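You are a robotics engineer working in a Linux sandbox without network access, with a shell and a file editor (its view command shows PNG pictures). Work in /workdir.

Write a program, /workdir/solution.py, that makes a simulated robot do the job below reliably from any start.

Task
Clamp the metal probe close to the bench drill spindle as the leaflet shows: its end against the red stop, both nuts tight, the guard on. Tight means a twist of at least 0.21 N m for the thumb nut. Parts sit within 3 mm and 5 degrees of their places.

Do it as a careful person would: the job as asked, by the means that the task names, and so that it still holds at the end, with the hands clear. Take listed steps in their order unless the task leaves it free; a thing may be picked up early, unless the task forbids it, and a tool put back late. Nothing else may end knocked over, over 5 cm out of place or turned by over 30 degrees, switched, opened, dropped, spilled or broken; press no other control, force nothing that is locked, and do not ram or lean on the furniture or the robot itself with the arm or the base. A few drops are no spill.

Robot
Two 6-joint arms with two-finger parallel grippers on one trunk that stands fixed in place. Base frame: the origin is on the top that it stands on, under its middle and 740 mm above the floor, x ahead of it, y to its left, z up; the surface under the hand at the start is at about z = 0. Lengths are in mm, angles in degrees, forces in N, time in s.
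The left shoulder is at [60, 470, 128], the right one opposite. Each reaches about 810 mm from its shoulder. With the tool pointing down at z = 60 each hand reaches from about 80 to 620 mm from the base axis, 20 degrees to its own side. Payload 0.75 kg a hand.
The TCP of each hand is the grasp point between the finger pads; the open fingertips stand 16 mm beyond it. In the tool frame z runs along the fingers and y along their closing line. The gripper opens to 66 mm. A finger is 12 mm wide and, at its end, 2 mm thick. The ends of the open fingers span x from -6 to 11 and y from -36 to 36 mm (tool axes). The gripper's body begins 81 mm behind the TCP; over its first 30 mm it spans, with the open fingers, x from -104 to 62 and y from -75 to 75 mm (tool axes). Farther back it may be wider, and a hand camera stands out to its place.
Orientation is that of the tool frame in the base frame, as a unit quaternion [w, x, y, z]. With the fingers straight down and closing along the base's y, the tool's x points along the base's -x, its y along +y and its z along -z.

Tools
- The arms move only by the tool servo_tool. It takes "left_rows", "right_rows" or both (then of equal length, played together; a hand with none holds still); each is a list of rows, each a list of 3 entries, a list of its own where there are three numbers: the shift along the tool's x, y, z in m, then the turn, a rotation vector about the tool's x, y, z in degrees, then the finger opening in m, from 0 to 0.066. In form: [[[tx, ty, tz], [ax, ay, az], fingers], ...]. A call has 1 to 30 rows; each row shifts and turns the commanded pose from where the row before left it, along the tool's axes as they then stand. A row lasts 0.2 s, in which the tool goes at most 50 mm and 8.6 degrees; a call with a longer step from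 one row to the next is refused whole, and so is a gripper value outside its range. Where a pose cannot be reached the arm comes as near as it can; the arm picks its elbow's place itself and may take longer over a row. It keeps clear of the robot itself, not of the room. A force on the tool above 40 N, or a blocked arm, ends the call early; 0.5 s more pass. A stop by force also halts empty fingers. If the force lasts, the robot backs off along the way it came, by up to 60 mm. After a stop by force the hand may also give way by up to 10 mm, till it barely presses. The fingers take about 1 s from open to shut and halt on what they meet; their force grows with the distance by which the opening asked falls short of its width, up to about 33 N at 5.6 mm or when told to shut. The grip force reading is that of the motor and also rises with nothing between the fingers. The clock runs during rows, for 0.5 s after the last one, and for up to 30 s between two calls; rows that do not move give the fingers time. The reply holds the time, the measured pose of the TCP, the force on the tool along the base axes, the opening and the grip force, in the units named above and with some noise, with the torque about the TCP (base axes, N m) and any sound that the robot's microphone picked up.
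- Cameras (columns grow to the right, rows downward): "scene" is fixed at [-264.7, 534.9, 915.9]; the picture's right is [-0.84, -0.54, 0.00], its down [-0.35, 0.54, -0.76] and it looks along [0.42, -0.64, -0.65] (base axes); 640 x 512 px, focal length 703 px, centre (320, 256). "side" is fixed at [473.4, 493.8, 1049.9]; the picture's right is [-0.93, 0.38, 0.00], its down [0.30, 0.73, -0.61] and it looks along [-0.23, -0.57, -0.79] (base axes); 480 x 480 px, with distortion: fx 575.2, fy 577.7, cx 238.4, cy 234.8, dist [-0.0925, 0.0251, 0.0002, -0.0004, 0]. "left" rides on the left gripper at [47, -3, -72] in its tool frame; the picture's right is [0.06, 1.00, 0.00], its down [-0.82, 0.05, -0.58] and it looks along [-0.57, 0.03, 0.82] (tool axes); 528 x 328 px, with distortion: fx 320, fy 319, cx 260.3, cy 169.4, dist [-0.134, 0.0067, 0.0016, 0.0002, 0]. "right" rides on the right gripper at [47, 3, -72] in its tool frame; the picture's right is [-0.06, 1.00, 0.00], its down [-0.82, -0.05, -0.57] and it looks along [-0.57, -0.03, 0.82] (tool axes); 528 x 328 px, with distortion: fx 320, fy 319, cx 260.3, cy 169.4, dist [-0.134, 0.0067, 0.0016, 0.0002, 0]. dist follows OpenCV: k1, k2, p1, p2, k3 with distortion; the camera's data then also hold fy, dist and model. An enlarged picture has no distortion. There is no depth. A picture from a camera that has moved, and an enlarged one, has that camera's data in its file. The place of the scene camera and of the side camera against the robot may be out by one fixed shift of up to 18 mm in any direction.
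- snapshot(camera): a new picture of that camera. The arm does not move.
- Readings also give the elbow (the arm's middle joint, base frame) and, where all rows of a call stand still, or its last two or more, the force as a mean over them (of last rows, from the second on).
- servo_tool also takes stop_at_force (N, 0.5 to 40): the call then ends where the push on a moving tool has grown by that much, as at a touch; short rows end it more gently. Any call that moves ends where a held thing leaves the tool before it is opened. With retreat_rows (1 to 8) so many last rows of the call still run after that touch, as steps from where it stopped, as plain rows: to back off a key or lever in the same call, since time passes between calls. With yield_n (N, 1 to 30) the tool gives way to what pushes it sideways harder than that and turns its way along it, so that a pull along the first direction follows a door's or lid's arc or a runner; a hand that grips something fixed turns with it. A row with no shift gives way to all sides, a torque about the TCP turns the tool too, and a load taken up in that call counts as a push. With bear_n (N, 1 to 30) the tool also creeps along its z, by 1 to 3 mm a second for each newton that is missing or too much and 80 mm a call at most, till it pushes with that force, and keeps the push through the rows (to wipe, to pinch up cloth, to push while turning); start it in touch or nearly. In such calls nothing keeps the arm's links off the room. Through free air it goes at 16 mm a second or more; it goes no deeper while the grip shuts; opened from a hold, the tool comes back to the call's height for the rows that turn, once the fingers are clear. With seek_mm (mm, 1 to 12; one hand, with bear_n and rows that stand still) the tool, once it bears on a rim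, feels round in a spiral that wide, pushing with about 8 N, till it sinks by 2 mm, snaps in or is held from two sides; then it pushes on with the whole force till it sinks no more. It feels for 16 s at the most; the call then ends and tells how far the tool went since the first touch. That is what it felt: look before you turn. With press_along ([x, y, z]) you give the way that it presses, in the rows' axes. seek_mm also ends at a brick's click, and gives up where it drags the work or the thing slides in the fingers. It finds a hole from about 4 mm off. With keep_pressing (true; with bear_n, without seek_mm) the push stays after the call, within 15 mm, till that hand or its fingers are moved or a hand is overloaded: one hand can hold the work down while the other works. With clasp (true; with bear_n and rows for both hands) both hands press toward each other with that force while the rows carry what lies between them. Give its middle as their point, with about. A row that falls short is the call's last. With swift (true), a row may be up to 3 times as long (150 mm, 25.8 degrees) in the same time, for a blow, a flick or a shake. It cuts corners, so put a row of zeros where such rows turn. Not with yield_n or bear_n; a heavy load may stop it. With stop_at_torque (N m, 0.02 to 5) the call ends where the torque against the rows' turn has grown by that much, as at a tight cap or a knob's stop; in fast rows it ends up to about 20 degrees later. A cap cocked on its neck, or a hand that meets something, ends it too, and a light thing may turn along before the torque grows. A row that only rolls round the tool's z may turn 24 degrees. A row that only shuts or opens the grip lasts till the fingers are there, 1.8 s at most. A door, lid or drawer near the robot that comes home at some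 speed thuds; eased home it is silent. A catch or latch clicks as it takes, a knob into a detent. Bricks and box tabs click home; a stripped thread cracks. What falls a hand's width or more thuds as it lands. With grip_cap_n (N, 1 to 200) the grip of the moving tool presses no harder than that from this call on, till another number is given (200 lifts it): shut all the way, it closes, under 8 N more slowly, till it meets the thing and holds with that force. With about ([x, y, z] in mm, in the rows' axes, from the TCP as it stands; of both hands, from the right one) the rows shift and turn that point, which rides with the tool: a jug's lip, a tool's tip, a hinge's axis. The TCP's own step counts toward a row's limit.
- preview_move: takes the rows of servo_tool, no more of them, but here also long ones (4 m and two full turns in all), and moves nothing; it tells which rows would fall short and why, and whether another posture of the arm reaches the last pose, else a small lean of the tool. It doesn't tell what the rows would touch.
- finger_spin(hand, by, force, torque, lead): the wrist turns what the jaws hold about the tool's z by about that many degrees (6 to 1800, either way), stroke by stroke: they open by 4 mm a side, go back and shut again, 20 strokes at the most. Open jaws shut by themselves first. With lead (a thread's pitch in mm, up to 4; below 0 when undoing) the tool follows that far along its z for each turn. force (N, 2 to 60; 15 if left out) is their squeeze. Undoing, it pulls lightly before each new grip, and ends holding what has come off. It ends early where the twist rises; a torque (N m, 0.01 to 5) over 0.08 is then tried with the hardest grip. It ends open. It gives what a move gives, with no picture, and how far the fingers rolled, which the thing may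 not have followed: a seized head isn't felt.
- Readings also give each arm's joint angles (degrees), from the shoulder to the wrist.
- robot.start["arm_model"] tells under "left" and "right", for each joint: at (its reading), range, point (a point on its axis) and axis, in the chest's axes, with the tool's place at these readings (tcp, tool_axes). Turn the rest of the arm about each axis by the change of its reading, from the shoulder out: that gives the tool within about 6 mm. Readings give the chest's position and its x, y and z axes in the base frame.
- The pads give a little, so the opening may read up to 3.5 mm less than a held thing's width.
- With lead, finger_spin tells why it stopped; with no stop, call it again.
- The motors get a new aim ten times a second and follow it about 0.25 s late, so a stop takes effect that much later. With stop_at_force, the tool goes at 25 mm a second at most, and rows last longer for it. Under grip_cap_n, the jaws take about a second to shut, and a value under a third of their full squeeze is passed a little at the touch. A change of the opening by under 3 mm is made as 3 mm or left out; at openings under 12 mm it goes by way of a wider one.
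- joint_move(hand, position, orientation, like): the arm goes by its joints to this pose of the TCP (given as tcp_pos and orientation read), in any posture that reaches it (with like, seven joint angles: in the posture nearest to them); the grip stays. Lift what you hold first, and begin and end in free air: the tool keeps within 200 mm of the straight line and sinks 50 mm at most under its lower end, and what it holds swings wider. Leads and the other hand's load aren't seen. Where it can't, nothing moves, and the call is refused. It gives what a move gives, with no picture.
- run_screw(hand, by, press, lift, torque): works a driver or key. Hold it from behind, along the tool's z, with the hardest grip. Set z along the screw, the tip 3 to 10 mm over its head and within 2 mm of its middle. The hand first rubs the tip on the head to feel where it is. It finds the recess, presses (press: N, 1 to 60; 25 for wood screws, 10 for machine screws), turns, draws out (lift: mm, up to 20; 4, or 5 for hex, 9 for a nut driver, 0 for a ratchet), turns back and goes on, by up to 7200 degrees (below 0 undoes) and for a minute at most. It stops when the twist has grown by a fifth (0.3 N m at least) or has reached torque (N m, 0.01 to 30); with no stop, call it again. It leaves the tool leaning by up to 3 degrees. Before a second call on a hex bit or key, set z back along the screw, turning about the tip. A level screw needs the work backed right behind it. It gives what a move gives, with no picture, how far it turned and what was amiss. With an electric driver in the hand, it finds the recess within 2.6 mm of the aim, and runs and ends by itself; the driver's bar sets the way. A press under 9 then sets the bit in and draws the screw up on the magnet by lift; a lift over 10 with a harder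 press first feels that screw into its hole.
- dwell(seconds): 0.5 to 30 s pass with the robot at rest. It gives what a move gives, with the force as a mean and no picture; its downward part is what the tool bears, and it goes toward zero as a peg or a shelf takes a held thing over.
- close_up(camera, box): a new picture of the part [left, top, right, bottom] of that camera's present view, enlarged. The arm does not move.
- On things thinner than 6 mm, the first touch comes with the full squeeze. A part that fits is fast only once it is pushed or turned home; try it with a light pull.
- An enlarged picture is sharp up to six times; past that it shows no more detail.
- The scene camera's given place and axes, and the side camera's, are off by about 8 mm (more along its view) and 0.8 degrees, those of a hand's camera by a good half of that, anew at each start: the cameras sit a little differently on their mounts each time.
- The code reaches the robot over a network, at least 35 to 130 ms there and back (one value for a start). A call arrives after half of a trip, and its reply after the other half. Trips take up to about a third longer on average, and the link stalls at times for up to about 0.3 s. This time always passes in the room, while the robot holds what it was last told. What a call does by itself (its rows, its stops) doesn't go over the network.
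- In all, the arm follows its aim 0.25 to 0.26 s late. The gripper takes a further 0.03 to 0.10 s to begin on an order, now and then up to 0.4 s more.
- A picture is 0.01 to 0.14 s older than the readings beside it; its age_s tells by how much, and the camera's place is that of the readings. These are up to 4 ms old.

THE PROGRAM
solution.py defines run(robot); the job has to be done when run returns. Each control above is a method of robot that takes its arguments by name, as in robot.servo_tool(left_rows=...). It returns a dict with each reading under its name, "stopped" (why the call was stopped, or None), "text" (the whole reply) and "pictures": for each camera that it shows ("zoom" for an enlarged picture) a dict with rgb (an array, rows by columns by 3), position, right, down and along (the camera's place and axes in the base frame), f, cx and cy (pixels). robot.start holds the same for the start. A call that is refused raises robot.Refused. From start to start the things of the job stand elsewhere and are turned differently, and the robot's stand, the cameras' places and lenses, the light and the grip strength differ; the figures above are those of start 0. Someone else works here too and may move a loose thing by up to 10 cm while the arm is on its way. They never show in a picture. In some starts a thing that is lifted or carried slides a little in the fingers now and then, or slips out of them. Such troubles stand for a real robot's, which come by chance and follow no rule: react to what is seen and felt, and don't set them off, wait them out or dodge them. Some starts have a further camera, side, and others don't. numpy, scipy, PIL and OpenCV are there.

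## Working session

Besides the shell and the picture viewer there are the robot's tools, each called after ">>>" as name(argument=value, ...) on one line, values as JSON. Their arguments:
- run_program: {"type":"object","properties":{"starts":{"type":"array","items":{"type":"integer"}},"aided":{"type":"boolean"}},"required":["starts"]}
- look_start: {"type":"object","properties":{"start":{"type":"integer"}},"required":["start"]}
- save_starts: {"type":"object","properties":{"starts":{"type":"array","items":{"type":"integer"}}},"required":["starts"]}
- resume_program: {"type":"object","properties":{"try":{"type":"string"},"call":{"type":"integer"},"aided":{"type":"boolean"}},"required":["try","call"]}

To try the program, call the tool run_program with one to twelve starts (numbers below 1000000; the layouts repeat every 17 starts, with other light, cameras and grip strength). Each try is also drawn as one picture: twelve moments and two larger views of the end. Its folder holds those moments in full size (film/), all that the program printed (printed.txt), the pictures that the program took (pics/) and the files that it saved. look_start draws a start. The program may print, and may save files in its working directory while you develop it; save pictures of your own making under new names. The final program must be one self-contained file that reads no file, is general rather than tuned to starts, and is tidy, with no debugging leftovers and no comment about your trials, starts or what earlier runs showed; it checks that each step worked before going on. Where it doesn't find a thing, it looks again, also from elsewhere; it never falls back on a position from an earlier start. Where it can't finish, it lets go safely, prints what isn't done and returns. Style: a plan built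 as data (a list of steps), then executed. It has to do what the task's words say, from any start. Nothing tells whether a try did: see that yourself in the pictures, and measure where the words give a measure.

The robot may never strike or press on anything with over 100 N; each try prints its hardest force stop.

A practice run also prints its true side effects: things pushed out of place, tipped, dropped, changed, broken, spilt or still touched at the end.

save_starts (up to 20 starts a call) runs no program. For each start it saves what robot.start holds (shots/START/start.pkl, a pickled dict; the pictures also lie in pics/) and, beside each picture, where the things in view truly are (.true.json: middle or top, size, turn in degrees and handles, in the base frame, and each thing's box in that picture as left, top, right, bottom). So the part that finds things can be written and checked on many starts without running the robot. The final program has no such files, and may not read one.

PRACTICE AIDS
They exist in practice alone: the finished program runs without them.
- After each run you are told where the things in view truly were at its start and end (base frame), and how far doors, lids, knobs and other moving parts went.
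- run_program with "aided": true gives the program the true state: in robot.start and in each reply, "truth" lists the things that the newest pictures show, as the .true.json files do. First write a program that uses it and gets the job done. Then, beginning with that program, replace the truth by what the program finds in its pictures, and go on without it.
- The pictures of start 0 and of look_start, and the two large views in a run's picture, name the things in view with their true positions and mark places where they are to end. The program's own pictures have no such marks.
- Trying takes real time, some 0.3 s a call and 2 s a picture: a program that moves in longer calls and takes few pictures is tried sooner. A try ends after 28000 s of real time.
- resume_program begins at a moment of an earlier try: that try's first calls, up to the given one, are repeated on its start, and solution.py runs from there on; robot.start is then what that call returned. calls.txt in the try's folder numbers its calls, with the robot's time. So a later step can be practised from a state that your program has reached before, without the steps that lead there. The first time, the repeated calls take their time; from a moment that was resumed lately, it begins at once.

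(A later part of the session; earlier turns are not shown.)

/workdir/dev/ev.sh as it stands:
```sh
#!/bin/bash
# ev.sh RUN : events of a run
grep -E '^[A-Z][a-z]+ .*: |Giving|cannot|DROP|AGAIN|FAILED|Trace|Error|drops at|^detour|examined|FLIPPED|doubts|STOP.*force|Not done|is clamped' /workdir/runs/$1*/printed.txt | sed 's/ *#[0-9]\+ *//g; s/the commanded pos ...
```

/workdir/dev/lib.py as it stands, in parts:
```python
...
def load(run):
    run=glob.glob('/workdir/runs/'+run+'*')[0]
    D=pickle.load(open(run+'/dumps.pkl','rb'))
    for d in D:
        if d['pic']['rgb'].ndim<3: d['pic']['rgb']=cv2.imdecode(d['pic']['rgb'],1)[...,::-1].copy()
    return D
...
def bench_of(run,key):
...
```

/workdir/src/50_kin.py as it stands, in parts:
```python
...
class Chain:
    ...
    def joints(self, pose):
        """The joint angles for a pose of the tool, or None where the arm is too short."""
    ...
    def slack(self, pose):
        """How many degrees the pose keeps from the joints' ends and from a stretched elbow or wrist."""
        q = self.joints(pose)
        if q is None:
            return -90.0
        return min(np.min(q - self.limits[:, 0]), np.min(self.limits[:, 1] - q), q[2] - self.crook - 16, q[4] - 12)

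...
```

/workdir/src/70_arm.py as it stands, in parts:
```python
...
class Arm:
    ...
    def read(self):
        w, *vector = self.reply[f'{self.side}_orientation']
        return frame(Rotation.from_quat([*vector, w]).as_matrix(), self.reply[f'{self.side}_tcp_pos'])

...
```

```bash
cd /workdir; for s in 446 447 448 449 450 451; do echo "--- $s"; W=170 dev/ev.sh 026_start$s | grep -v '^detour\|^examined \[0. 0' | head -50; done
```

```text
--- 446
drops at {2, 3, 4, 7, 9, 13}
examined [346.38 -12.52  18.14] [-0.    0.01  1.  ] 0.59 2
AGAIN end stop [([346.0, -13.0, 18.0], [-0.0, 0.0, 1.0])] TRUE [([338.0, -5.0, 18.0], 0)]
Fit the end stop: the end stop is not where it was
DROPPED end stop [255.34 -46.48  77.23]
Fit the end stop: the end stop slipped out of the fingers
      4 Fit the end stop: there is no free way for the arm
FAILED Fit the end stop there is no free way for the arm
      6 Lay the probe in: there is no free way for the arm
FAILED Lay the probe in there is no free way for the arm
      2 Traceback (most recent call last):
TypeError: unsupported operand type(s) for -: 'float' and 'NoneType'
--- 447
drops at {0, 1, 3, 6, 13}
DROPPED cradle [198.61  23.61  57.96]
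Fit the cradle by the drill: the cradle slipped out of the fingers
examined [198.22  17.57  12.82] [0. 0. 1.] 0.69 2
AGAIN cradle [([186.0, -66.0, 12.0], [0.0, 0.0, 1.0]), ([198.0, 18.0, 12.0], [0.0, 0.0, 1.0])] TRUE [([203.0, 13.0, 12.0], 0), ([190.0, -71.0, 12.0], 0)]
DROPPED probe [ 108.2  -192.96   96.93]
Lay the probe in: the probe slipped out of the fingers
examined [  61.41 -166.93    2.75] [0. 1. 0.] 0.8 2
AGAIN probe [([61.0, -167.0, 2.0], [0.0, 1.0, 0.0])] TRUE [([64.0, -169.0, 2.0], 13)]
DROPPED collar [ 309.04 -190.31   92.8 ]
Fit the collar by the drill: the collar slipped out of the fingers
      7   examined [ 0.  -0.   4.5] [0. 0. 1.] 0.0 0
examined [421.44  25.62  23.57] [ 0.    1.   -0.09] 0.32 1
  examined [ 237.57 -551.4    17.98] [-0.01  0.99 -0.14] 0.47 1
      6   examined [ 0.  -0.   4.5] [0. 0. 1.] 0.0 0
examined [421.38  24.87  25.  ] [ 0.    1.   -0.08] 0.32 1
  examined [ 0.  -0.   4.5] [0. 0. 1.] 0.0 0
examined [ 111.29 -570.17   27.57] [-0.02  0.98  0.21] 0.27 1
      7   examined [ 0.  -0.   4.5] [0. 0. 1.] 0.0 0
  examined [ 337.87 -571.95    4.01] [-0.09  0.04  0.99] 0.1 1
      5   examined [ 0.  -0.   4.5] [0. 0. 1.] 0.0 0
AGAIN collar [([255.0, -388.0, 5.0], [0.0, 0.0, 1.0])] TRUE [([254.0, -393.0, 5.0], 0), ([309.0, -197.0, 78.0], 38)]
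Fit the collar by the drill: the collar does not go onto its pin
FAILED Fit the collar by the drill the collar does not go onto its pin
DROPPED guard [ 284.62 -111.95   61.84]
Fit the guard: the guard slipped out of the fingers
doubts 1.300000000000102
--- 448
drops at {0, 4, 5, 8, 13}
DROPPED cradle [ 312.65 -198.56   96.74]
Fit the cradle by the drill: the cradle slipped out of the fingers
DROPPED strap [ 157.81 -379.5    45.89]
Fit the strap by the end stop: the strap slipped out of the fingers
examined [ 160.99 -379.03    4.88] [-0.01  0.01  1.  ] 0.7 2
AGAIN strap [([161.0, -379.0, 5.0], [-0.03, 0.0, 1.0])] TRUE [([309.0, -195.0, 46.0], 0), ([162.0, -376.0, 5.0], 2)]
DROPPED thumb nut [ 311.83 -201.     97.26]
Put on the thumb nut by the drill: the thumb nut slipped out of the fingers
DROPPED guard [ 288.42 -120.89   61.4 ]
Fit the guard: the guard slipped out of the fingers
examined [ 226.48 -126.72    7.41] [ 0.99 -0.01 -0.14] 0.46 2
examined [222.58 160.2   34.39] [ 0.68 -0.67  0.3 ] 0.16 2
examined [ 227.37 -126.41    6.18] [ 0.99 -0.   -0.16] 0.48 2
examined [221.24 157.61  23.74] [-0.74  0.66 -0.07] 0.15 2
examined [ 227.13 -126.3     6.57] [-0.99  0.01 -0.17] 0.43 2
examined [ 226.56 -126.39    7.19] [ 0.99 -0.01 -0.14] 0.47 2
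examined [ 226.97 -126.35    6.49] [ 0.99  0.   -0.15] 0.48 2
examined [ 227.3  -126.31    6.26] [ 0.98  0.   -0.18] 0.54 2
AGAIN guard [([227.0, -126.0, 6.0], [0.99, -0.0, -0.14])] TRUE [([225.0, -123.0, 6.0], 98)]
doubts 0.40000000000010516
--- 449
drops at {1, 3, 4, 6, 8}
DROPPED cradle [ 160.64 -218.18   96.84]
Fit the cradle by the end stop: the cradle slipped out of the fingers
examined [ 121.08 -203.21   19.82] [0.07 0.35 0.93] 0.54 2
AGAIN cradle [([121.0, -203.0, 20.0], [0.07, 0.35, 0.93])] TRUE [([120.0, -203.0, 18.0], 15), ([310.0, -195.0, 28.0], 0)]
DROPPED probe [ 348.58 -250.66   87.76]
Lay the probe in: the probe slipped out of the fingers
examined [ 210.69 -196.29    3.2 ] [-0.    1.   -0.01] 0.77 2
AGAIN probe [([211.0, -196.0, 2.0], [0.0, 1.0, -0.0])] TRUE [([211.0, -194.0, 2.0], 167)]
Lay the probe in: the probe slipped out of the fingers
examined [ 168.55 -232.08   12.2 ] [-0.  1.  0.] 0.71 2
AGAIN probe [([169.0, -232.0, 12.0], [-0.0, 1.0, 0.0])] TRUE [([169.0, -231.0, 10.0], 71)]
      4 Lay the probe in: the fingers missed the probe
FAILED Lay the probe in the fingers missed the probe
DROPPED strap [ 379.81 -479.78   40.64]
Fit the strap by the drill: the strap slipped out of the fingers
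examined [ 379.18 -479.21    5.  ] [-0.04 -0.    1.  ] 0.66 2
AGAIN strap [([97.0, -348.0, 5.0], [-0.03, -0.0, 1.0]), ([379.0, -479.0, 5.0], [-0.03, -0.0, 1.0])] TRUE [([382.0, -477.0, 5.0], 2), ([98.0, -347.0, 5.0], 2)]
DROPPED collar [ 295.19 -215.3   127.53]
Fit the collar by the drill: the collar slipped out of the fingers
examined [434.24 -88.89  15.82] [-0.01 -0.49  0.87] 0.26 1
examined [ 459.82 -233.58    7.99] [0. 1. 0.] 0.61 2
AGAIN collar [([197.0, -468.0, 5.0], [0.0, -0.0, 1.0]), ([460.0, -234.0, 9.0], [0.0, 1.0, 0.0])] TRUE [([461.0, -230.0, 9.0], 90), ([199.0, -467.0, 5.0], 0)]
examined [ 402.92 -104.86   26.87] [ 0.01  0.98 -0.2 ] 0.23 1
examined [ 401.85 -109.68   25.38] [0.03 0.98 0.22] 0.24 1
examined [ 459.49 -233.87    8.9 ] [0.55 0.84 0.01] 0.61 2
AGAIN collar [([459.0, -234.0, 9.0], [-0.0, 1.0, 0.0])] TRUE [([461.0, -230.0, 9.0], 90), ([311.0, -194.0, 56.0], 1)]
Fit the collar by the end stop: there is no way to hold the collar
  examined [ 393.84 -116.28   24.33] [-0.  1. -0.] 0.32 1
  examined [ 0.  -0.   4.5] [0. 0. 1.] 0.0 0
examined [ 401.9  -108.43   24.42] [-0.01  0.98 -0.18] 0.23 1
examined [ 459.29 -233.92    9.01] [ 1.   -0.07  0.01] 0.6 2
AGAIN collar [([459.0, -234.0, 9.0], [0.0, 1.0, 0.0])] TRUE [([461.0, -230.0, 9.0], 90), ([311.0, -194.0, 56.0], 1)]
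Fit the collar by the end stop: there is no way to hold the collar
examined [443.53 -85.12  14.18] [-0.01 -0.48  0.88] 0.24 1
  examined [ 0.  -0.   4.5] [0. 0. 1.] 0.0 0
examined [ 398.27 -108.86   26.18] [-0.02  0.98  0.18] 0.34 1
examined [ 459.75 -233.62    8.19] [ 0.    1.   -0.01] 0.6 2
AGAIN collar [([460.0, -234.0, 9.0], [-0.0, 1.0, 0.0])] TRUE [([461.0, -230.0, 9.0], 90), ([311.0, -194.0, 56.0], 1)]
Fit the collar by the end stop: there is no way to hold the collar
Fit the collar by the end stop: the collar lies otherwise than it seemed to
examined [ 401.23 -108.2    24.26] [0.01 0.99 0.16] 0.24 1
examined [ 459.38 -233.59    8.46] [-0.    1.   -0.01] 0.6 2
AGAIN collar [([459.0, -234.0, 9.0], [0.0, 1.0, -0.0])] TRUE [([461.0, -230.0, 9.0], 90), ([311.0, -194.0, 56.0], 1)]
Fit the collar by the end stop: there is no way to hold the collar
  examined [ 0.  -0.   4.5] [0. 0. 1.] 0.0 0
examined [ 459.1  -234.11   10.18] [ 1.   -0.05  0.01] 0.59 2
AGAIN collar [([459.0, -234.0, 9.0], [-0.0, 1.0, 0.0])] TRUE [([461.0, -230.0, 9.0], 90), ([311.0, -194.0, 56.0], 1)]
Fit the collar by the end stop: there is no way to hold the collar
FAILED Fit the collar by the end stop there is no way to hold the collar
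--- 450
drops at {0, 1, 3, 7, 13}
DROPPED cradle [262.8   57.46  91.01]
Fit the cradle by the drill: the cradle slipped out of the fingers
examined [281.64  59.84  11.59] [-0.    0.01  1.  ] 0.55 2
AGAIN cradle [([214.0, 9.0, 12.0], [0.0, -0.0, 1.0]), ([282.0, 60.0, 12.0], [0.0, -0.0, 1.0])] TRUE [([280.0, 60.0, 12.0], 0), ([212.0, 10.0, 12.0], 0)]
DROPPED cradle [147.44 -81.67  64.99]
Fit the cradle by the end stop: the cradle slipped out of the fingers
examined [197.79 -26.63  12.78] [0.01 0.01 1.  ] 0.6 2
AGAIN cradle [([198.0, -27.0, 12.0], [0.0, 0.0, 1.0])] TRUE [([310.0, -195.0, 28.0], 0), ([196.0, -25.0, 12.0], 0)]
DROPPED probe [ 157.56 -200.28   64.7 ]
Lay the probe in: the probe slipped out of the fingers
examined [ 157.17 -198.74   27.77] [0. 1. 0.] 0.75 2
AGAIN probe [([157.0, -199.0, 28.0], [0.0, 1.0, 0.0])] TRUE [([156.0, -198.0, 26.0], 5)]
DROPPED collar [ 325.46 -306.24  106.56]
Fit the collar by the end stop: the collar slipped out of the fingers
examined [ 371.91 -363.2     4.82] [-0.01  0.02  1.  ] 0.54 2
AGAIN collar [([372.0, -363.0, 5.0], [-0.0, 0.0, 1.0])] TRUE [([311.0, -195.0, 57.0], 0), ([371.0, -363.0, 5.0], 180)]
doubts 0.49999999999989164
--- 451
drops at {1, 3, 5, 7, 9, 13}
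DROPPED cradle [307.82 130.76  26.4 ]
Fit the cradle by the end stop: the cradle slipped out of the fingers
      4 Fit the cradle by the end stop: there is no free way for the arm
FAILED Fit the cradle by the end stop there is no free way for the arm
      6 Fit the end stop: there is no free way for the arm
FAILED Fit the end stop there is no free way for the arm
      6 Lay the probe in: there is no free way for the arm
FAILED Lay the probe in there is no free way for the arm
      6 Fit the strap by the drill: there is no free way for the arm
FAILED Fit the strap by the drill there is no free way for the arm
      6 Fit the strap by the end stop: there is no free way for the arm
FAILED Fit the strap by the end stop there is no free way for the arm
      6 Fit the collar by the drill: there is no free way for the arm
FAILED Fit the collar by the drill there is no free way for the arm
      6 Fit the collar by the end stop: there is no free way for the arm
FAILED Fit the collar by the end stop there is no free way for the arm
      6 Put on the thumb nut by the drill: there is no free way for the arm
FAILED Put on the thumb nut by the drill there is no free way for the arm
      6 Put on the thumb nut by the end stop: there is no free way for the arm
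FAILED Put on the thumb nut by the end stop there is no free way for the arm
Traceback (most recent call last):
See that the probe is at the stop: 
Traceback (most recent call last):
See that the probe is at the stop: 
Traceback (most recent call last):
See that the probe is at the stop: 
Traceback (most recent call last):
See that the probe is at the stop: 
Traceback (most recent call last):
See that the probe is at the stop: 
Traceback (most recent call last):
See that the probe is at the stop: 
FAILED See that the probe is at the stop 
      6 Fit the guard: there is no free way for the arm
FAILED Fit the guard there is no free way for the arm
Traceback (most recent call last):
```

```bash
cd /workdir; grep -A30 'DROPPED end stop' runs/026_start446/printed.txt | cut -c1-200 | head -70; tail -30 runs/026_start446/printed.txt | cut -c1-200; echo; grep -B8 -A12 'DROPPED cradle' runs/026_start451/printed.txt | cut -c1-200
```

```text
DROPPED end stop [255.34 -46.48  77.23]
Fit the end stop: the end stop slipped out of the fingers
  far off [-10.72  97.58 -87.15] [-0.03 -0.37 -0.3   0.22  0.08 -0.03]
      #56   plate [0. 0. 0. 0. 0. 0.] 0.0 0
  found []
Fit the end stop: there is no free way for the arm
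Fit the end stop: there is no free way for the arm
Fit the end stop: there is no free way for the arm
Fit the end stop: there is no free way for the arm
FAILED Fit the end stop there is no free way for the arm
no stand back there is no free way for the arm

===== state 3 call 129 clock 249.1 real 623 cpu 89
===== Lay the probe in
direct [ 209.47 -243.91   25.47] 10 0.0
Lay the probe in: there is no free way for the arm
direct [ 209.47 -243.91   25.47] 10 0.0
Lay the probe in: there is no free way for the arm
direct [ 209.47 -243.91   25.47] -5 0.0
Lay the probe in: there is no free way for the arm
direct [ 209.47 -243.91   25.47] -5 0.0
Lay the probe in: there is no free way for the arm
direct [ 209.47 -243.91   25.47] -20 0.0
Lay the probe in: there is no free way for the arm
direct [ 209.47 -243.91   25.47] -20 0.0
Lay the probe in: there is no free way for the arm
FAILED Lay the probe in there is no free way for the arm
Traceback (most recent call last):
  File "solution.py", line 2608, in _run
    fitter.do(step)
    ~~~~~~~~~^^^^^^
  File "solution.py", line 2121, in pick
    arm.travel(back(tool, STANDOFF))
    ~~~~~~~~~~^^^^^^^^^^^^^^^^^^^^^^
  File "solution.py", line 1310, in travel
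    raise Trouble('there is no free way for the arm')
<run_path>.Trouble: there is no free way for the arm

During handling of the above exception, another exception occurred:

Traceback (most recent call last):
  File "solution.py", line 2545, in run
    _run(Counted(robot))
    ~~~~^^^^^^^^^^^^^^^^
  File "solution.py", line 2611, in _run
    try: fitter.stand_back()
         ~~~~~~~~~~~~~~~~~^^
  File "solution.py", line 2412, in stand_back
    arm.travel(arm.home)
    ~~~~~~~~~~^^^^^^^^^^
  File "solution.py", line 1307, in travel
    self.learn_sag(0)
    ~~~~~~~~~~~~~~^^^
  File "solution.py", line 1295, in learn_sag
    self.sag = np.clip(self.sag + np.clip(share * (self.goal - self.readings), -1, 1), -3, 3)
                                                   ~~~~~~~~~~^~~~~~~~~~~~~~~
TypeError: unsupported operand type(s) for -: 'float' and 'NoneType'


                                                                                                                                                                                                        

direct [331.69  95.2   12.  ] 45 0.0
      #38       #39   measure [333.75  94.8   -1.91  -0.04  -0.74  -2.97] 0.65 2.1 
  settle 0 [ 1.37  0.07 -0.36] 0.32 [ 0.08 -0.8  -0.13  0.3  -0.13  0.08]
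      #40       #41   measure [333.43  95.01  -1.85   0.16  -0.81  -3.02] 0.68 0.4 
  at grasp [ 0.72 -0.15  1.66 -0.3  -0.02  0.15] [335.48  94.91   5.92] -0.7
  gripped 27.7 33.6 [ 1.72 -1.5   2.32  0.04  0.39 -0.08]
      #42       #43   held [ 1.14  0.23  0.48 -0.   -0.88  0.21] 0.72 width 27.7
  plate [0. 0. 0. 0. 0. 0.] 0.0 0
DROPPED cradle [307.82 130.76  26.4 ]
Fit the cradle by the end stop: the cradle slipped out of the fingers
  far off [  12.62   53.75 -213.28] [ 0.08 -0.8  -0.13  0.3  -0.13  0.08]
      #44   plate [0. 0. 0. 0. 0. 0.] 0.0 0
  found [('cradle', [318.0, 128.0, 12.0], 0, np.float64(1.25))]
  far off [ 49.5   49.82 -90.5 ] [-0.92 -1.8   0.87  1.3   0.87  1.08]
      #45   plate [0. 0. 0. 0. 0. 0.] 0.0 0
  strays cradle [318.  128.1  12. ] 1
      #46 Fit the cradle by the end stop: there is no free way for the arm
Fit the cradle by the end stop: there is no free way for the arm
Fit the cradle by the end stop: there is no free way for the arm
Fit the cradle by the end stop: there is no free way for the arm
Fit the cradle by the end stop: there is no free way for the arm
```

```bash
cd /workdir; grep -n 'does not get where' -B7 runs/026_start443/printed.txt | cut -c1-200 | head -90
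```

```text
854-
855-===== state 9 call 1061 clock 2094.6 real 3264 cpu 404
856-===== Put on the thumb nut by the end stop
857-direct [ 289.72 -500.3     9.5 ] 35 0.0
858-  far off [18.18 -9.22 -8.76] [ 0.29  0.67 -2.56  0.02 -0.34  0.79]
859-      #386       #387   measure [ 289.71 -500.14   -0.12    0.1     0.45    0.01] 0.69 0.2 
860-  settle 0 [12.67 -7.47 -6.84] 1.27 [ 0.11 -0.33 -1.56  0.16 -0.38  1.79]
861:Put on the thumb nut by the end stop: the arm does not get where it should
--
891-
892-===== state 13 call 1107 clock 2165.9 real 3375 cpu 411
893-===== Fit the guard
894-direct [392.95   8.62  29.  ] 40 0.0
895-  far off [-17.52  -2.12  -2.41] [ 0.21  2.01 -3.   -0.65  2.36  1.3 ]
896-      #402       #403   measure [392.28   8.22   0.08   0.19  -0.25  -5.37] 0.65 0.9 
897-  settle 0 [-11.95 -12.82 -16.31] 2.16 [-0.79  3.   -3.    0.35  3.    0.3 ]
898:Fit the guard: the arm does not get where it should
899-direct [392.25   8.2   29.08] 40 0.0
900-  far off [-20.84  -6.6   -3.83] [0. 0. 0. 0. 0. 0.]
901-      #404       #405   measure [392.09   8.03   0.19   0.24  -0.28  -5.36] 0.66 0.4 
902-  settle 0 [-13.2  -10.56  -8.34] 1.7 [-1.    1.   -1.    0.67  1.   -1.  ]
903:Fit the guard: the arm does not get where it should
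904-direct [392.05   8.    29.19] -45 0.0
905-  far off [-19.33  -6.16  -3.29] [0. 0. 0. 0. 0. 0.]
906-      #406       #407   measure [393.     7.99   0.09   0.29  -1.11  -4.59] 0.6 0.4 
907-  settle 0 [-14.03 -11.37 -10.94] 1.7 [-1.    1.   -1.    0.76  1.   -1.  ]
908:Fit the guard: the arm does not get where it should
909-direct [392.87   7.96  29.09] 45 0.0
910-  far off [-20.14  -5.5   -4.01] [0. 0. 0. 0. 0. 0.]
911-      #408       #409   measure [392.14   7.89   0.03   0.41  -0.07  -5.25] 0.63 0.8 
912-  settle 0 [-12.48 -12.04 -10.43] 1.64 [-1.   1.  -1.   0.9  1.  -1. ]
913:Fit the guard: the arm does not get where it should
914-direct [392.13   7.84  29.03] 45 0.0
915-  far off [-20.    -7.86  -6.12] [0. 0. 0. 0. 0. 0.]
916-      #410       #411   measure [392.34   8.05   0.26   0.27  -0.14  -5.34] 0.63 0.3 
917-  settle 0 [-12.03 -11.01  -8.52] 1.36 [-1.    1.   -1.    0.71  1.   -1.  ]
918:Fit the guard: the arm does not get where it should
919-direct [392.32   8.02  29.26] 45 0.0
920-  far off [-18.99  -6.82  -5.86] [0. 0. 0. 0. 0. 0.]
921-      #412       #413   measure [392.18   8.08   0.15   0.3   -0.17  -5.31] 0.63 0.3 
922-  settle 0 [-12.83 -10.59  -8.76] 1.56 [-1.    1.   -1.    0.91  1.   -1.  ]
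923:Fit the guard: the arm does not get where it should
924:FAILED Fit the guard the arm does not get where it should
```

```bash
cd /workdir; grep -n 'far off\|DROPPED\|STOP\|===== [A-Z]\|settle 0' runs/026_start443/printed.txt | sed 's/ *#[0-9]\+ *//g' | cut -c1-150 | sed -n 1,140p; grep -c 'far off' runs/025_*/printed.txt
```

```text
28:===== Fit the cradle by the drill
31:  settle 0 [ 0.44 -3.28 -1.54] 0.44 [-0.05 -0.47  0.03  0.35 -0.24 -0.16]
38:DROPPED cradle [243.03 -89.9   68.54]
50:  settle 0 [ 0.27 -0.23  0.81] 0.21 [-0.07 -0.23 -0.41  0.37 -0.17 -0.31]
58:  settle 0 [-0.32 -0.1   0.68] 0.4 [-0.05 -0.13 -0.54  0.07 -0.2  -0.17]
67:===== Fit the cradle by the end stop
70:  settle 0 [0.37 1.37 0.97] 0.31 [-0.05 -0.3  -0.52  0.19 -0.14 -0.23]
77:DROPPED cradle [ 263.16 -226.58  122.72]
89:  settle 0 [-0.02  0.42  0.33] 0.07 [-0.03 -0.03 -0.44  0.18  0.01 -0.  ]
97:  settle 0 [-1.04 -0.35 -0.22] 0.17 [-0.12 -0.04 -0.39  0.08 -0.28 -0.2 ]
109:===== Fit the end stop
112:  settle 0 [2.64 0.03 2.37] 0.58 [-0.2  -0.02 -0.88  0.02  0.35 -0.14]
122:  settle 0 [-0.13 -0.15  1.16] 0.53 [ 0.09 -0.12 -0.3   0.02 -0.22  0.16]
130:===== Lay the probe in
145:  settle 0 [-0.38  1.13  0.64] 0.28 [-0.35  0.08 -0.5   0.33 -0.28 -0.48]
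152:DROPPED probe [ 235.62 -243.55  102.38]
166:  settle 0 [0.82 0.81 1.67] 0.39 [-0.09  0.2  -0.55  0.14 -0.12 -0.07]
177:  settle 0 [0.05 0.94 0.3 ] 0.25 [-0.18  0.27 -0.55  0.24 -0.17 -0.14]
187:===== Fit the strap by the drill
190:  settle 0 [ 1.08 -0.34  1.48] 0.22 [ 0.04  0.49 -0.63  0.1  -0.07  0.16]
201:  settle 0 [0.84 1.1  0.57] 0.33 [ 0.22  0.43 -0.46 -0.05 -0.27  0.29]
210:  settle 0 [0.04 1.12 0.22] 0.26 [ 0.15  0.45 -0.75 -0.15 -0.2   0.19]
221:===== Fit the strap by the end stop
224:  settle 0 [-0.28 -0.4   0.74] 0.34 [ 0.04  0.35 -0.52  0.07 -0.2  -0.12]
232:  settle 0 [-1.05  0.84  0.07] 0.08 [ 0.06  0.35 -0.65 -0.   -0.15 -0.03]
236:  settle 0 [ 1.01 -0.81 -1.37] 0.15 [-0.05  0.39 -0.71 -0.08 -0.14 -0.13]
246:===== Fit the collar by the drill
249:  settle 0 [ 0.63 -0.06 -0.76] 0.35 [ 0.13  0.37 -0.63 -0.01 -0.24  0.09]
257:  settle 0 [-0.93  0.63  0.32] 0.15 [ 0.04  0.33 -0.62  0.01 -0.16 -0.02]
267:===== Fit the collar by the end stop
270:  settle 0 [ 1.21 -1.19 -0.76] 0.22 [ 0.17  0.48 -0.71 -0.25 -0.35  0.5 ]
278:  far off [-9.88 -7.31 -6.79] [ 0.65  0.18 -0.43 -0.57 -0.35  1.12]
281:DROPPED collar [ 305.21 -284.17   85.99]
283:  far off [-8.12 -6.87 -8.05] [ 0.85  1.18 -1.43 -0.57  0.65  2.12]
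286:  far off [-3.88 -6.27 -7.11] [ 0.4   2.18 -2.43  0.04  1.65  2.56]
289:far off [-3.12 -0.11 -5.68] [ 1.4   2.1  -3.   -0.59  2.07  3.  ]
296:  settle 0 [-2.91  1.   -2.26] 1.59 [ 1.63  1.89 -3.   -1.43  1.9   3.  ]
308:  settle 0 [-4.52 -4.2  -3.84] 1.5 [ 0.77  2.42 -3.   -1.28  2.59  2.32]
318:  far off [-2.8  -8.02 -7.19] [-0.46  2.89 -3.    0.05  2.58  1.35]
320:  far off [-4.36 -4.64 -6.  ] [ 0.45  2.37 -3.   -0.02  2.08  2.35]
322:  far off [-8.3  -3.16 -4.5 ] [ 1.33  1.94 -3.   -0.9   1.3   3.  ]
325:  far off [ -6.62  -2.56 -11.45] [ 0.33  2.94 -3.    0.05  2.3   2.45]
328:  far off [ -2.3  -10.13  -4.44] [ 0.11  3.   -3.    0.13  2.76  2.39]
331:  far off [-12.68   1.01 -10.87] [ 1.11  3.   -3.    0.43  2.19  3.  ]
334:  far off [  2.06 -10.4   -3.42] [ 0.12  3.   -3.   -0.29  2.76  2.  ]
337:  far off [ 4.45 -6.36 -0.31] [ 1.12  2.   -3.    0.71  2.35  3.  ]
340:  far off [-10.3   -6.35   0.18] [ 2.12  1.   -2.    0.4   1.47  3.  ]
344:  far off [-10.7   -1.42  -3.26] [ 1.12  2.   -3.    0.44  1.39  2.53]
347:  far off [ 0.92 -6.2  -7.1 ] [ 0.12  3.   -3.    0.08  2.12  1.53]
350:  far off [-12.78  -3.82  -5.83] [ 1.12  2.56 -3.   -0.38  2.47  2.53]
353:  far off [-3.34 -5.54 -9.58] [ 0.12  3.   -3.   -0.42  2.06  2.41]
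356:far off [ -6.49  -3.02 -10.6 ] [ 0.63  2.45 -3.   -0.65  2.    2.83]
359:  far off [-6.26 -2.89 -4.09] [ 0.44  2.09 -3.   -0.36  2.19  2.88]
364:  far off [-10.24  -5.99   1.15] [ 1.22  1.15 -2.98 -1.05  1.19  3.  ]
367:  far off [-5.98 -5.29 -7.35] [ 0.34  2.15 -3.   -0.24  2.19  2.33]
370:  far off [-9.   -9.22 -8.23] [ 0.43  3.   -3.   -0.08  3.    2.44]
373:  far off [-10.62  -5.98  -9.41] [ 0.06  3.   -3.    0.21  2.68  2.28]
376:  far off [  2.41 -15.41  -0.55] [-0.17  3.   -3.   -0.37  2.82  1.57]
379:  far off [ 6.52 -9.63 -1.93] [ 0.83  2.16 -3.    0.63  1.82  2.57]
382:  far off [-10.33  -6.96  -3.09] [ 1.83  1.16 -2.    0.35  1.37  3.  ]
386:  far off [-12.24  -0.4   -5.97] [ 0.83  2.16 -3.    0.41  1.58  2.26]
389:  far off [ -7.7   -6.56 -14.55] [-0.    3.   -3.   -0.32  2.58  1.52]
392:  far off [-5.96 -9.61 -6.19] [ 0.15  3.   -3.   -0.7   3.    1.35]
395:  far off [ -1.38 -10.79  -1.23] [-0.23  3.   -3.   -0.2   2.55  1.35]
398:  far off [-0.77 -6.92 -1.7 ] [ 0.08  3.   -3.    0.69  2.02  2.19]
401:  far off [-14.03  -8.18   0.21] [ 1.08  2.53 -3.    0.56  1.17  3.  ]
404:  far off [-0.41 -5.96  1.31] [ 0.08  3.   -3.    0.3   0.7   2.  ]
408:  far off [-7.98  1.39 -9.27] [ 1.08  3.   -3.   -0.11  0.27  3.  ]
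411:  far off [-0.97 -2.85 -9.51] [ 0.32  3.   -3.   -0.25  1.27  2.88]
421:  far off [-9.09 -9.6  -1.44] [ 0.85  1.9  -3.   -0.82  1.87  3.  ]
424:  far off [-0.84 -5.95 -2.38] [ 0.24  2.9  -3.   -0.19  1.37  2.86]
427:  far off [ 2.97 -8.04 -0.89] [-0.28  3.   -3.    0.68  1.6   2.  ]
430:  far off [-11.84  -8.53  -1.5 ] [ 0.72  2.45 -2.96  0.5   0.83  3.  ]
434:  far off [  0.99  -6.15 -11.73] [-0.28  3.   -3.    0.37  0.81  2.  ]
437:  far off [-21.58  -0.87  -8.56] [ 0.66  2.35 -3.   -0.3   0.61  3.  ]
441:  far off [  2.38  -8.06 -12.24] [-0.34  3.   -3.   -0.59  1.61  2.  ]
444:  far off [-22.38  -6.4  -14.33] [ 0.49  2.68 -3.   -0.15  2.47  2.56]
448:  far off [ -3.04 -11.17  -6.86] [-0.51  3.   -3.   -0.51  3.    1.56]
451:  far off [-0.53 -5.76 -9.53] [-0.05  3.   -3.   -0.45  2.25  2.02]
461:  far off [ -3.59 -10.29   2.86] [ 0.71  1.66 -3.   -0.78  1.98  3.  ]
464:  far off [-8.97 -6.2  -2.57] [ 0.95  2.66 -3.   -0.02  1.22  3.  ]
467:  far off [10.9  -9.34 -9.29] [-0.05  3.   -3.    0.24  1.46  2.03]
470:  far off [  5.31  -0.12 -13.95] [ 0.95  2.   -2.   -0.09  1.71  3.  ]
473:  far off [  3.53   1.6  -15.  ] [ 1.44  1.   -1.   -1.09  1.34  3.  ]
476:  far off [ -2.34   3.63 -13.35] [ 1.36  0.   -0.43 -1.57  1.45  3.  ]
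480:  far off [-23.84 -16.92   3.15] [ 1.12 -1.    0.52 -1.09  0.45  3.  ]
483:  far off [-18.08 -16.08  -1.8 ] [ 0.12  0.   -0.48 -0.34  1.45  2.  ]
486:  far off [ -4.2  -20.03  -0.6 ] [-0.47  1.   -1.48 -0.43  2.45  1.43]
489:  far off [ -5.66 -13.99  -1.62] [-1.47  2.   -2.48  0.19  1.45  0.64]
492:  far off [  7.35 -18.95  -1.83] [-2.46  3.   -3.    0.39  1.37 -0.31]
495:  far off [  3.37 -14.61  -0.07] [-1.46  2.   -2.5   1.    2.33  0.69]
498:  far off [ 4.25 -5.49  0.77] [-0.46  1.   -2.26  1.84  1.37  1.69]
501:  far off [-6.6  -8.97  1.79] [ 0.54  0.29 -1.78  0.84  1.14  2.69]
504:  far off [-2.58 -7.74  4.73] [ 0.6   1.29 -2.78  0.53  1.25  2.51]
508:  far off [  5.62 -10.94   1.12] [ 1.6   2.29 -3.   -0.46  0.48  3.  ]
511:  far off [-28.26  -9.63  -7.18] [ 2.6   3.   -3.    0.5   1.48  3.  ]
514:  far off [-27.29  -3.51 -11.89] [ 1.6   3.   -3.    0.5   1.83  2.  ]
517:  far off [-21.39 -11.57 -12.26] [ 0.6   3.   -3.    0.09  2.83  1.11]
521:  far off [-13.26 -10.06 -20.36] [-0.4   3.   -3.    0.11  3.    1.52]
524:  far off [-14.67 -15.28 -15.24] [-0.45  3.   -3.   -0.89  3.    0.7 ]
527:  far off [ -7.86 -15.07 -23.63] [-1.24  3.   -3.   -0.53  3.   -0.3 ]
531:  far off [  3.4  -20.08  -1.97] [-1.36  3.   -3.   -0.33  3.   -1.3 ]
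534:  far off [ -9.85 -21.77  -1.94] [-0.36  2.   -2.    0.29  3.   -0.3 ]
537:  far off [  3.57 -23.12  -3.16] [-1.36  3.   -3.   -0.14  2.   -1.3 ]
540:  far off [  1.05  -8.46 -13.05] [-0.36  2.   -2.    0.68  3.   -0.3 ]
543:  far off [-33.48  -7.85  -9.36] [ 0.64  1.   -1.26 -0.09  2.    0.7 ]
547:  far off [-11.31 -21.73  -2.84] [-0.36  2.   -2.26 -0.13  3.   -0.3 ]
550:  far off [  1.46 -23.45  -4.12] [-1.36  3.   -3.    0.22  2.   -0.8 ]
553:  far off [-21.27 -20.83 -13.71] [-0.36  2.   -2.    0.47  2.63  0.2 ]
556:  far off [ -0.94 -12.95  -6.27] [-1.36  3.   -3.    0.06  3.    1.2 ]
559:  far off [-16.6  -12.47 -14.52] [-0.36  3.   -3.   -0.44  2.76  1.81]
563:  far off [ -0.98 -13.47  -1.43] [-1.36  3.   -3.   -0.49  3.    0.81]
566:  far off [ 4.8  -9.01 -8.4 ] [-0.36  3.   -3.   -0.21  2.    1.63]
569:  far off [-7.15 -6.07  1.93] [ 0.64  2.   -3.   -0.8   2.62  2.63]
572:  far off [-1.29 -5.02 -8.03] [-0.21  3.   -3.   -0.44  1.89  1.67]
575:far off [-5.55 -3.53 -9.68] [ 0.31  2.65 -3.   -0.56  2.2   2.51]
581:  far off [  3.13 -12.01   1.63] [ 0.74  1.67 -2.96 -0.96  1.    3.  ]
584:  far off [-33.36  -2.7  -10.54] [ 1.74  2.67 -3.   -0.58  2.    3.  ]
587:  far off [-24.39 -10.07 -12.31] [ 0.74  3.   -3.   -1.02  3.    2.  ]
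590:  far off [ -2.52 -13.16   1.69] [-0.26  3.   -3.   -1.52  3.    1.  ]
593:  far off [ -4.27 -10.62  -6.34] [-1.26  3.   -3.   -0.52  2.    0.  ]
596:  far off [  2.09 -20.19  -1.03] [-2.07  3.   -3.   -0.    2.17 -0.42]
599:  far off [ -1.13 -20.35   2.9 ] [-1.07  2.15 -2.67 -0.72  3.    0.58]
602:  far off [-12.56 -11.    -9.21] [-0.07  3.   -2.87 -0.52  2.75  1.58]
605:  far off [ -5.49 -11.77  -6.53] [-1.07  3.   -3.   -0.06  2.49  0.75]
608:  far off [  5.74 -22.2   -4.7 ] [-1.46  3.   -3.    0.06  1.96  0.65]
611:  far off [  0.7  -16.11  -9.88] [-0.46  2.   -2.   -0.8   2.96  1.65]
614:far off [  4.6  -11.02 -12.7 ] [ 0.15  1.   -1.    0.2   2.54  2.56]
618:  far off [ -7.72 -11.65 -11.27] [ 0.45  0.    0.   -0.56  3.    2.62]
623:  far off [-43.26 -14.35  11.92] [ 1.88 -1.03 -1.09 -1.12  2.78  3.  ]
626:  far off [-17.56 -25.32   7.19] [ 0.88 -0.03 -2.09 -0.74  3.    2.  ]
629:  far off [  4.63 -20.14   0.63] [-0.12  0.97 -3.    0.15  2.1   1.  ]
632:  far off [ -1.92 -15.01  -0.26] [ 0.88 -0.03 -2.   -0.62  3.    2.  ]
635:  far off [ 4.82 -5.64 -3.06] [ 1.88 -1.03 -1.    0.38  2.24  3.  ]
638:  far off [-10.13  -9.71  -1.26] [ 2.44 -2.03  0.   -0.15  1.91  3.  ]
641:  far off [-1.57 -5.15 -3.55] [ 3.   -1.03 -1.    0.24  2.29  3.  ]
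645:  far off [-46.44 -23.6   18.53] [ 3.   -1.68 -1.23 -0.76  2.63  3.  ]
648:  far off [-20.01  -4.48   9.7 ] [ 2.   -0.68 -2.23  0.01  3.    2.  ]
651:  far off [8.96 1.39 1.55] [ 1.49  0.32 -3.   -0.65  2.    3.  ]
654:  far off [ 8.1  -3.01  2.98] [ 1.53 -0.68 -2.   -1.54  1.46  3.  ]
runs/025_start413/printed.txt:1
runs/025_start424/printed.txt:1
runs/025_start425/printed.txt:4
runs/025_start426/printed.txt:1
runs/025_start427/printed.txt:1
runs/025_start428/printed.txt:0
runs/025_start429/printed.txt:6
runs/025_start430/printed.txt:4
runs/025_start431/printed.txt:4
runs/025_start432/printed.txt:4
runs/025_start433/printed.txt:2
runs/025_start434/printed.txt:1
```

```bash
cd /workdir; sed -n 262,284p runs/026_start443/printed.txt | cut -c1-200; grep -h -B2 'far off' runs/025_start4{29,30,31,32}/printed.txt | sed 's/ *#[0-9]\+ *//g' | cut -c1-150; python3 - <<'E'
exec(open('/workdir/dev/lib.py').read())
S=pickle.load(open('/workdir/runs/026_start443/states.pkl','rb'))
print(S[8]['reply']['text'])
E
```

```text
  down 15.5 15.7 [  4.29   0.43 -15.09  -0.4   -0.16   0.25] [0.0, 1.6, 4.3]
  down -4 0.0 [ 0.68  0.2   0.21 -0.24  0.39  0.4 ] [-1.9, -0.4, 16.0]
      #152       #153   result [-0.17  0.14  1.42 -1.33  0.87  0.  ] 0.6

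===== state 7 call 389 clock 567.2 real 1217 cpu 117
===== Fit the collar by the end stop
direct [ 370.39 -477.34    4.5 ] 15 0.0
      #154       #155   measure [ 369.37 -477.45    0.11   -0.33    0.68  -15.99] 0.55 1.0 
  settle 0 [ 1.21 -1.19 -0.76] 0.22 [ 0.17  0.48 -0.71 -0.25 -0.35  0.5 ]
  settle 1 [ 0.86 -1.64  0.48] 0.09 [ 0.41  0.28 -0.64 -0.54 -0.16  0.88]
  settle 2 [-0.34  0.15  0.88] 0.38 [ 0.65  0.18 -0.43 -0.57 -0.35  1.12]
      #156       #157   measure [ 369.02 -477.79   -0.12   -1.07    1.95  -31.98] 0.52 0.5 
  at grasp [-0.09  1.91 -1.19  1.33  0.26 -2.26] [ 369.34 -479.13    3.54] 1.7
  gripped 17.5 33.2 [ 0.14  2.1  -0.53  1.23  0.49 -2.38]
      #158       #159   held [-0.41 -0.07  0.06  0.43  0.65 -0.01] 0.64 width 17.5
  plate [-0.   -0.01 -0.01  0.   -0.    0.  ] 0.0 0
  far off [-9.88 -7.31 -6.79] [ 0.65  0.18 -0.43 -0.57 -0.35  1.12]
      #160       #161   held [-0.39 -0.2  -2.68 -0.78 -0.5   0.  ] 0.65 width 17.5
  plate [ 0.02 -0.28 -0.02  0.03 -0.02  0.02] 0.84 175
DROPPED collar [ 305.21 -284.17   85.99]
Fit the collar by the end stop: the collar slipped out of the fingers
  far off [-8.12 -6.87 -8.05] [ 0.85  1.18 -1.43 -0.57  0.65  2.12]
      #162   plate [-0.15 -0.11  0.07  0.04  0.1   0.04] 0.72 203
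plate [-0.76 -0.79  0.05 -0.1  -0.6   0.07] 0.56 178
  found [('probe', [209.0, -246.0, 26.0], 90, np.float64(1.13)), ('strap', [120.0, -343.0, 5.0], 2, np.float64(0.97)), ('strap', [226.0, -393.0, 5.0],
  far off [ 0.59 -1.05 -6.46] [-0.13  0.31 -0.1   0.32  0.29 -0.16]
--
===== Fit the cradle by the drill
direct [ 110.81 -147.24   12.  ] 35 0.0
  far off [ 6.28 -0.88 -1.89] [-0.28 -0.15 -0.42  0.85  0.16 -0.38]
--
held [ 0.08 -0.1  -0.21 -0.01 -0.35  0.1 ] 0.78 width 27.8
  plate [0. 0. 0. 0. 0. 0.] 0.0 0
  far off [-1.54  2.8   5.98] [ 0.33 -1.62  0.57  1.1  -0.46 -0.33]
--
===== Fit the guard
detour [453.02 -18.55  29.  ] (40, 12.0, 44, 23.799999999999997) 40 [ 120. -140.    0.    0.    0.   30.]
  far off [ 3.81 -4.46 -4.2 ] [ 0.3  -0.39  1.35  0.56 -1.   -0.59]
--
  plate [-0.1  -0.   -0.08 -0.02 -0.01  0.02] 0.05 0
direct [ 120. -140.   29.] 40 0.0
  far off [ 5.71 -8.41 -2.76] [ 0.72 -0.55  1.2   1.18 -0.78 -0.45]
--

===== state 99 call 759 clock 1257.1 real 2036 cpu 168
  far off [3.5  5.72 0.13] [ 1.02  0.12  0.23  0.72 -0.55  0.49]
--
held [ 0.4  -0.18  0.01 -0.19 -0.34 -0.09] 0.66 width 28.1
  plate [0. 0. 0. 0. 0. 0.] 0.0 0
  far off [ -0.83  -1.11 -10.47] [-0.12  0.05 -0.32  0.27 -0.01 -0.08]
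--
  plate [0. 0. 0. 0. 0. 0.] 0.0 0
direct [120. -60.  12.] 45 0.0
  far off [5.97 2.01 5.57] [-0.34 -0.95 -0.52  0.59  0.29 -0.35]
--
===== Fit the guard
direct [410.14  15.53  29.  ] 40 0.0
  far off [ 2.55 -5.22 -2.56] [-0.22 -0.58 -1.13  0.32  1.58 -0.13]
--

===== state 99 call 1074 clock 1492.9 real 3291 cpu 127
  far off [-9.85 -0.18  1.17] [-0.14 -1.03 -1.51  2.32  1.48 -2.37]
--
===== Fit the end stop
direct [315.33  20.65  18.  ] 0 0.0
  far off [3.92 4.42 4.83] [-0.28 -0.69  0.39  0.08 -0.13 -0.17]
--
held [-0.08  1.7  -0.04  0.41  0.45 -0.25] 0.77 width 60.2
  plate [0. 0. 0. 0. 0. 0.] 0.0 0
  far off [-2.55  4.52  4.78] [-0.09 -0.63  0.07  1.52 -0.2  -1.26]
--
===== Fit the guard
direct [393.85   7.99  29.  ] 45 0.0
  far off [ 3.77 -6.55 -2.74] [-0.12 -0.03  0.44  0.13  0.26 -0.36]
--

===== state 99 call 834 clock 1266.1 real 2180 cpu 113
  far off [-3.6   4.61  3.93] [ 0.1  -0.57  0.27  1.04 -0.61 -0.34]
--
===== Fit the guard
direct [293.9   17.24  29.  ] 45 0.0
  far off [5.86 3.69 2.18] [-0.01 -0.7   1.44 -0.59 -0.96 -0.15]
--
Fit the guard: the fingers missed the guard
direct [293.95  16.92  30.45] 40 0.0
  far off [1.04 5.97 0.77] [ 0.58 -3.    3.    0.37 -2.28  2.03]
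--
plate [-0.01  0.36  0.57  0.43  0.34 -0.02] 0.7 99
  strays guard [297.43 -11.06  29.  ] 1
far off [ 1.07  5.78 10.24] [ 0.44 -2.43  2.46  0.14 -1.56  0.51]
--
Fit the guard: the guard is not where it was
direct [296.43 -11.21  29.  ] 40 0.0
  far off [-0.12  3.74 11.79] [ 0.34 -3.    3.    0.19 -2.56  0.29]
clock: 1826.9
left_tcp_pos: [300.3, 470.5, 324.3]
left_orientation: [-0.009, 0.0, 1.0, -0.001]
left_ft_force: [-0.3, -0.2, -0.5]
left_wrist_torque: [0.01, -0.02, -0.02]
left_gripper_width: 66.0
left_finger_force: 0.0
left_joint angles: [-0.2, -19.0, 0.0, 91.0, 0.1, 109.1, -0.2]
left_elbow: [19.0, 469.9, 431.0]
right_tcp_pos: [234.2, -353.2, 381.5]
right_orientation: [-0.009, -0.003, 1.0, -0.014]
right_ft_force: [-4.1, -4.0, -6.9]
right_wrist_torque: [-0.08, 0.29, 0.07]
right_gripper_width: 66.0
right_finger_force: 0.1
right_joint angles: [34.5, -19.5, 0.0, 79.4, -0.8, 121.8, 33.7]
right_elbow: [24.0, -495.0, 431.0]
right joints allow a turn about the tool's z of: [140.0, -200.0]
chest position: [-0.0, 0.0, 128.1]
chest axes: [[1.0, 0.0, 0.0], [0.0, 1.0, 0.0], [0.0, 0.0, 1.0]]
```

```bash
cd /workdir; python3 - <<'E'
exec(open('/workdir/dev/lib.py').read())
run='026_start443'
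D=load(run); b=bench_of(run,0); print(b.arm.chain.limits.T)
for k in range(150,164):
    t=D[k]['tool']; print(k,t[:3,3],b.arm.chain.joints(t),round(b.arm.chain.slack(t),1),D[k]['clock'])
S=pickle.load(open('/workdir/runs/025_start432/states.pkl','rb'))
for k,s in S.items(): print(k,s['arm']['sag'])
for r in (413,424,425,426,427,428,429,430,431,433,434):
    S=pickle.load(open('/workdir/runs/025_start%d/states.pkl'%r,'rb'))
    print(r,*[S[k]['arm']['sag'] for k in (3,10,12,13,99)])
E
grep -rn "joint_move" dev/*.py | head; grep -l joint_move runs/*/calls.txt | head
```

```text
[[-175. -104.    2. -175. -105. -175.]
 [ 175.   70.  178.  175.  126.  175.]]
150 [ 306.81 -196.24  100.88] [  50.65   -0.91  117.51   -6.44   50.45 -156.12] 18.9 556.7
151 [ 306.81 -196.24  100.88] [  50.65   -0.91  117.51   -6.44   50.45 -156.12] 18.9 556.7
152 [ 295.32 -204.3   121.5 ] [  51.21   -5.07  118.02   -6.02   54.   -156.33] 18.7 567.2
153 [ 295.32 -204.3   121.5 ] [  51.21   -5.07  118.02   -6.02   54.   -156.33] 18.7 567.2
154 [ 350.19 -486.1    72.48] [ -7.   -12.37 136.55   8.32  42.18 152.3 ] 22.7 588.2
155 [ 350.19 -486.1    72.48] [ -7.   -12.37 136.55   8.32  42.18 152.3 ] 22.7 588.2
156 [ 356.34 -480.55   40.51] [ -5.4   -6.93 138.7    8.91  34.19 153.82] 21.2 596.0
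157 [ 356.33 -480.54   40.52] [ -5.4   -6.93 138.7    8.92  34.19 153.82] 21.2 596.0
158 [ 360.71 -479.4    48.  ] [ -2.91  -7.54 137.4    2.9   35.41 174.8 ] 0.2 605.9
159 [ 360.72 -479.4    48.  ] [ -2.91  -7.54 137.4    2.9   35.41 174.8 ] 0.2 605.9
160 [ 311.22 -286.62  114.94] [ 28.77   1.39 111.95  11.81  76.87  50.78] 49.1 615.0
161 [ 311.3  -286.56  115.05] [ 28.78   1.41 111.91  11.81  76.9   50.82] 49.1 615.0
162 [ 280.5  -264.08  233.78] [ 42.96  -0.89  91.41   0.12 104.92   2.39] 21.1 622.5
163 [ 286.91 -338.24   99.09] [ 30.12 -11.74 128.52   0.04  63.99   9.44] 49.5 627.5
0 [ 0.06 -0.53  0.53  0.   -0.55 -0.01]
1 [ 0.08 -0.28 -0.07  0.19 -0.29 -0.38]
2 [ 0.27 -0.26  0.24  0.03 -0.45  0.08]
3 [ 0.29  0.13 -0.14 -0.35 -0.1   0.43]
4 [ 0.3   0.17 -0.16  0.03  0.01 -0.12]
5 [ 0.23  0.04  0.02  0.21 -0.13 -0.04]
6 [ 0.15  0.42 -0.29 -0.01 -0.01  0.09]
7 [ 0.24 -0.1   0.06  0.42 -0.07 -0.37]
8 [ 0.44  0.28 -0.03 -0.37 -0.24  0.1 ]
9 [ 0.4   0.11 -0.13 -0.13 -0.1   0.11]
10 [ 0.18  0.48 -0.11 -0.26 -0.33  0.17]
11 [ 0.29  0.5  -0.04 -0.24 -0.34 -0.06]
12 [ 0.03 -0.19  0.11 -0.33 -0.02 -0.46]
13 [-0.01 -0.7   1.44 -0.59 -0.96 -0.15]
99 [ 0.41 -0.74  1.67 -0.61 -0.57  0.97]
413 [-0.03 -0.16 -0.21  0.14  0.03 -0.19] [-0.21 -0.08  0.17 -0.05 -0.77  0.08] [-0.06  0.2   0.3   0.54 -0.82 -0.48] [-0.1   0.38  0.17  0.37 -0.88  0.1 ] [-0.18  0.37 -0.3   0.09 -0.97  0.4 ]
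424 [ 0.01 -0.07  0.15 -0.38 -0.31 -0.09] [ 0.01 -0.89  0.61  0.15 -0.72 -0.59] [-0.01 -0.49  0.25 -0.11 -0.37 -0.55] [ 0.07 -0.36  1.2  -0.14 -1.08 -0.32] [ 0.2  -0.17  0.74  0.01 -0.93  0.49]
425 [-0.31 -0.04  0.17  0.18 -0.15 -0.52] [-0.07  0.07  0.07  0.17 -0.64 -0.3 ] [-0.03  0.52 -0.45  0.16 -0.   -0.41] [ 0.06  0.91 -0.55 -0.2  -0.64 -0.28] [-0.03  1.08 -0.51 -0.51 -1.01  0.41]
426 [-0.31 -0.04 -0.07  0.23 -0.12 -0.62] [-0.71  0.2  -0.43  0.04 -0.22 -0.68] [-0.68  0.11 -0.53  0.36  0.5  -0.91] [-0.64 -0.3   0.07  0.29 -0.42 -0.66] [-0.52 -1.19  0.52  0.43 -0.87 -0.32]
427 [ 0.01  0.01 -0.05 -0.05 -0.15 -0.19] [ 0.2  -0.97 -0.59  0.39  0.32  0.01] [ 0.18 -0.57 -1.11  0.32  0.49  0.31] [-0.04 -0.62 -0.97 -0.13  0.28 -0.24] [ 0.02 -0.86 -0.55 -0.48 -0.12 -0.22]
428 [ 0.03  0.08  0.09 -0.09 -0.47  0.14] [-0.18  0.03  0.39 -0.02 -0.8   0.14] [-0.11  0.37  0.12  0.19 -0.22 -0.68] [-0.65  0.72 -0.25  0.01 -0.55 -0.79] [-0.67 -0.1   0.27 -0.23 -1.3   0.29]
429 [ 0.12 -0.03  0.27  0.44 -0.07 -0.41] [ 0.24 -0.61  0.39  0.49 -0.27 -0.14] [ 0.29 -0.46  0.7   0.53 -0.11 -0.72] [ 0.3  -0.39  1.35  0.56 -1.   -0.59] [ 1.02  0.12  0.23  0.72 -0.55  0.49]
430 [-0.09 -0.3  -0.49  0.08  0.58 -0.22] [-0.14 -0.49 -0.34 -0.19  0.53  0.45] [-0.15 -0.39 -1.    0.14  1.01  0.52] [-0.22 -0.58 -1.13  0.32  1.58 -0.13] [-0.14 -1.03 -1.51  2.32  1.48 -2.37]
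431 [-0.53 -0.39  0.24  0.17 -0.23 -0.58] [-0.24 -0.37  0.22 -0.06 -0.26 -0.03] [-0.11  0.08  0.14  0.04  0.19 -0.21] [-0.12 -0.03  0.44  0.13  0.26 -0.36] [ 0.1  -0.57  0.27  1.04 -0.61 -0.34]
433 [-0.01 -0.71  0.83 -0.21 -0.56  0.04] [ 0.58 -0.12  0.71  0.04 -0.21  0.83] [ 0.29 -0.09  1.44  0.29 -1.77 -0.5 ] [ 0.23 -0.08  1.28  0.03 -1.67  0.9 ] [ 0.51  1.27 -0.17 -0.78 -0.23  1.88]
434 [-0.1   0.67 -0.39  0.11  0.12 -0.07] [-0.52  0.43 -0.36  0.24 -0.21 -0.27] [-0.35  0.43 -0.36  0.22  0.34 -0.11] [-0.64  0.19 -0.11  0.11  0.34 -0.21] [-0.61 -0.4   0.02  0.86 -0.05 -0.71]
```

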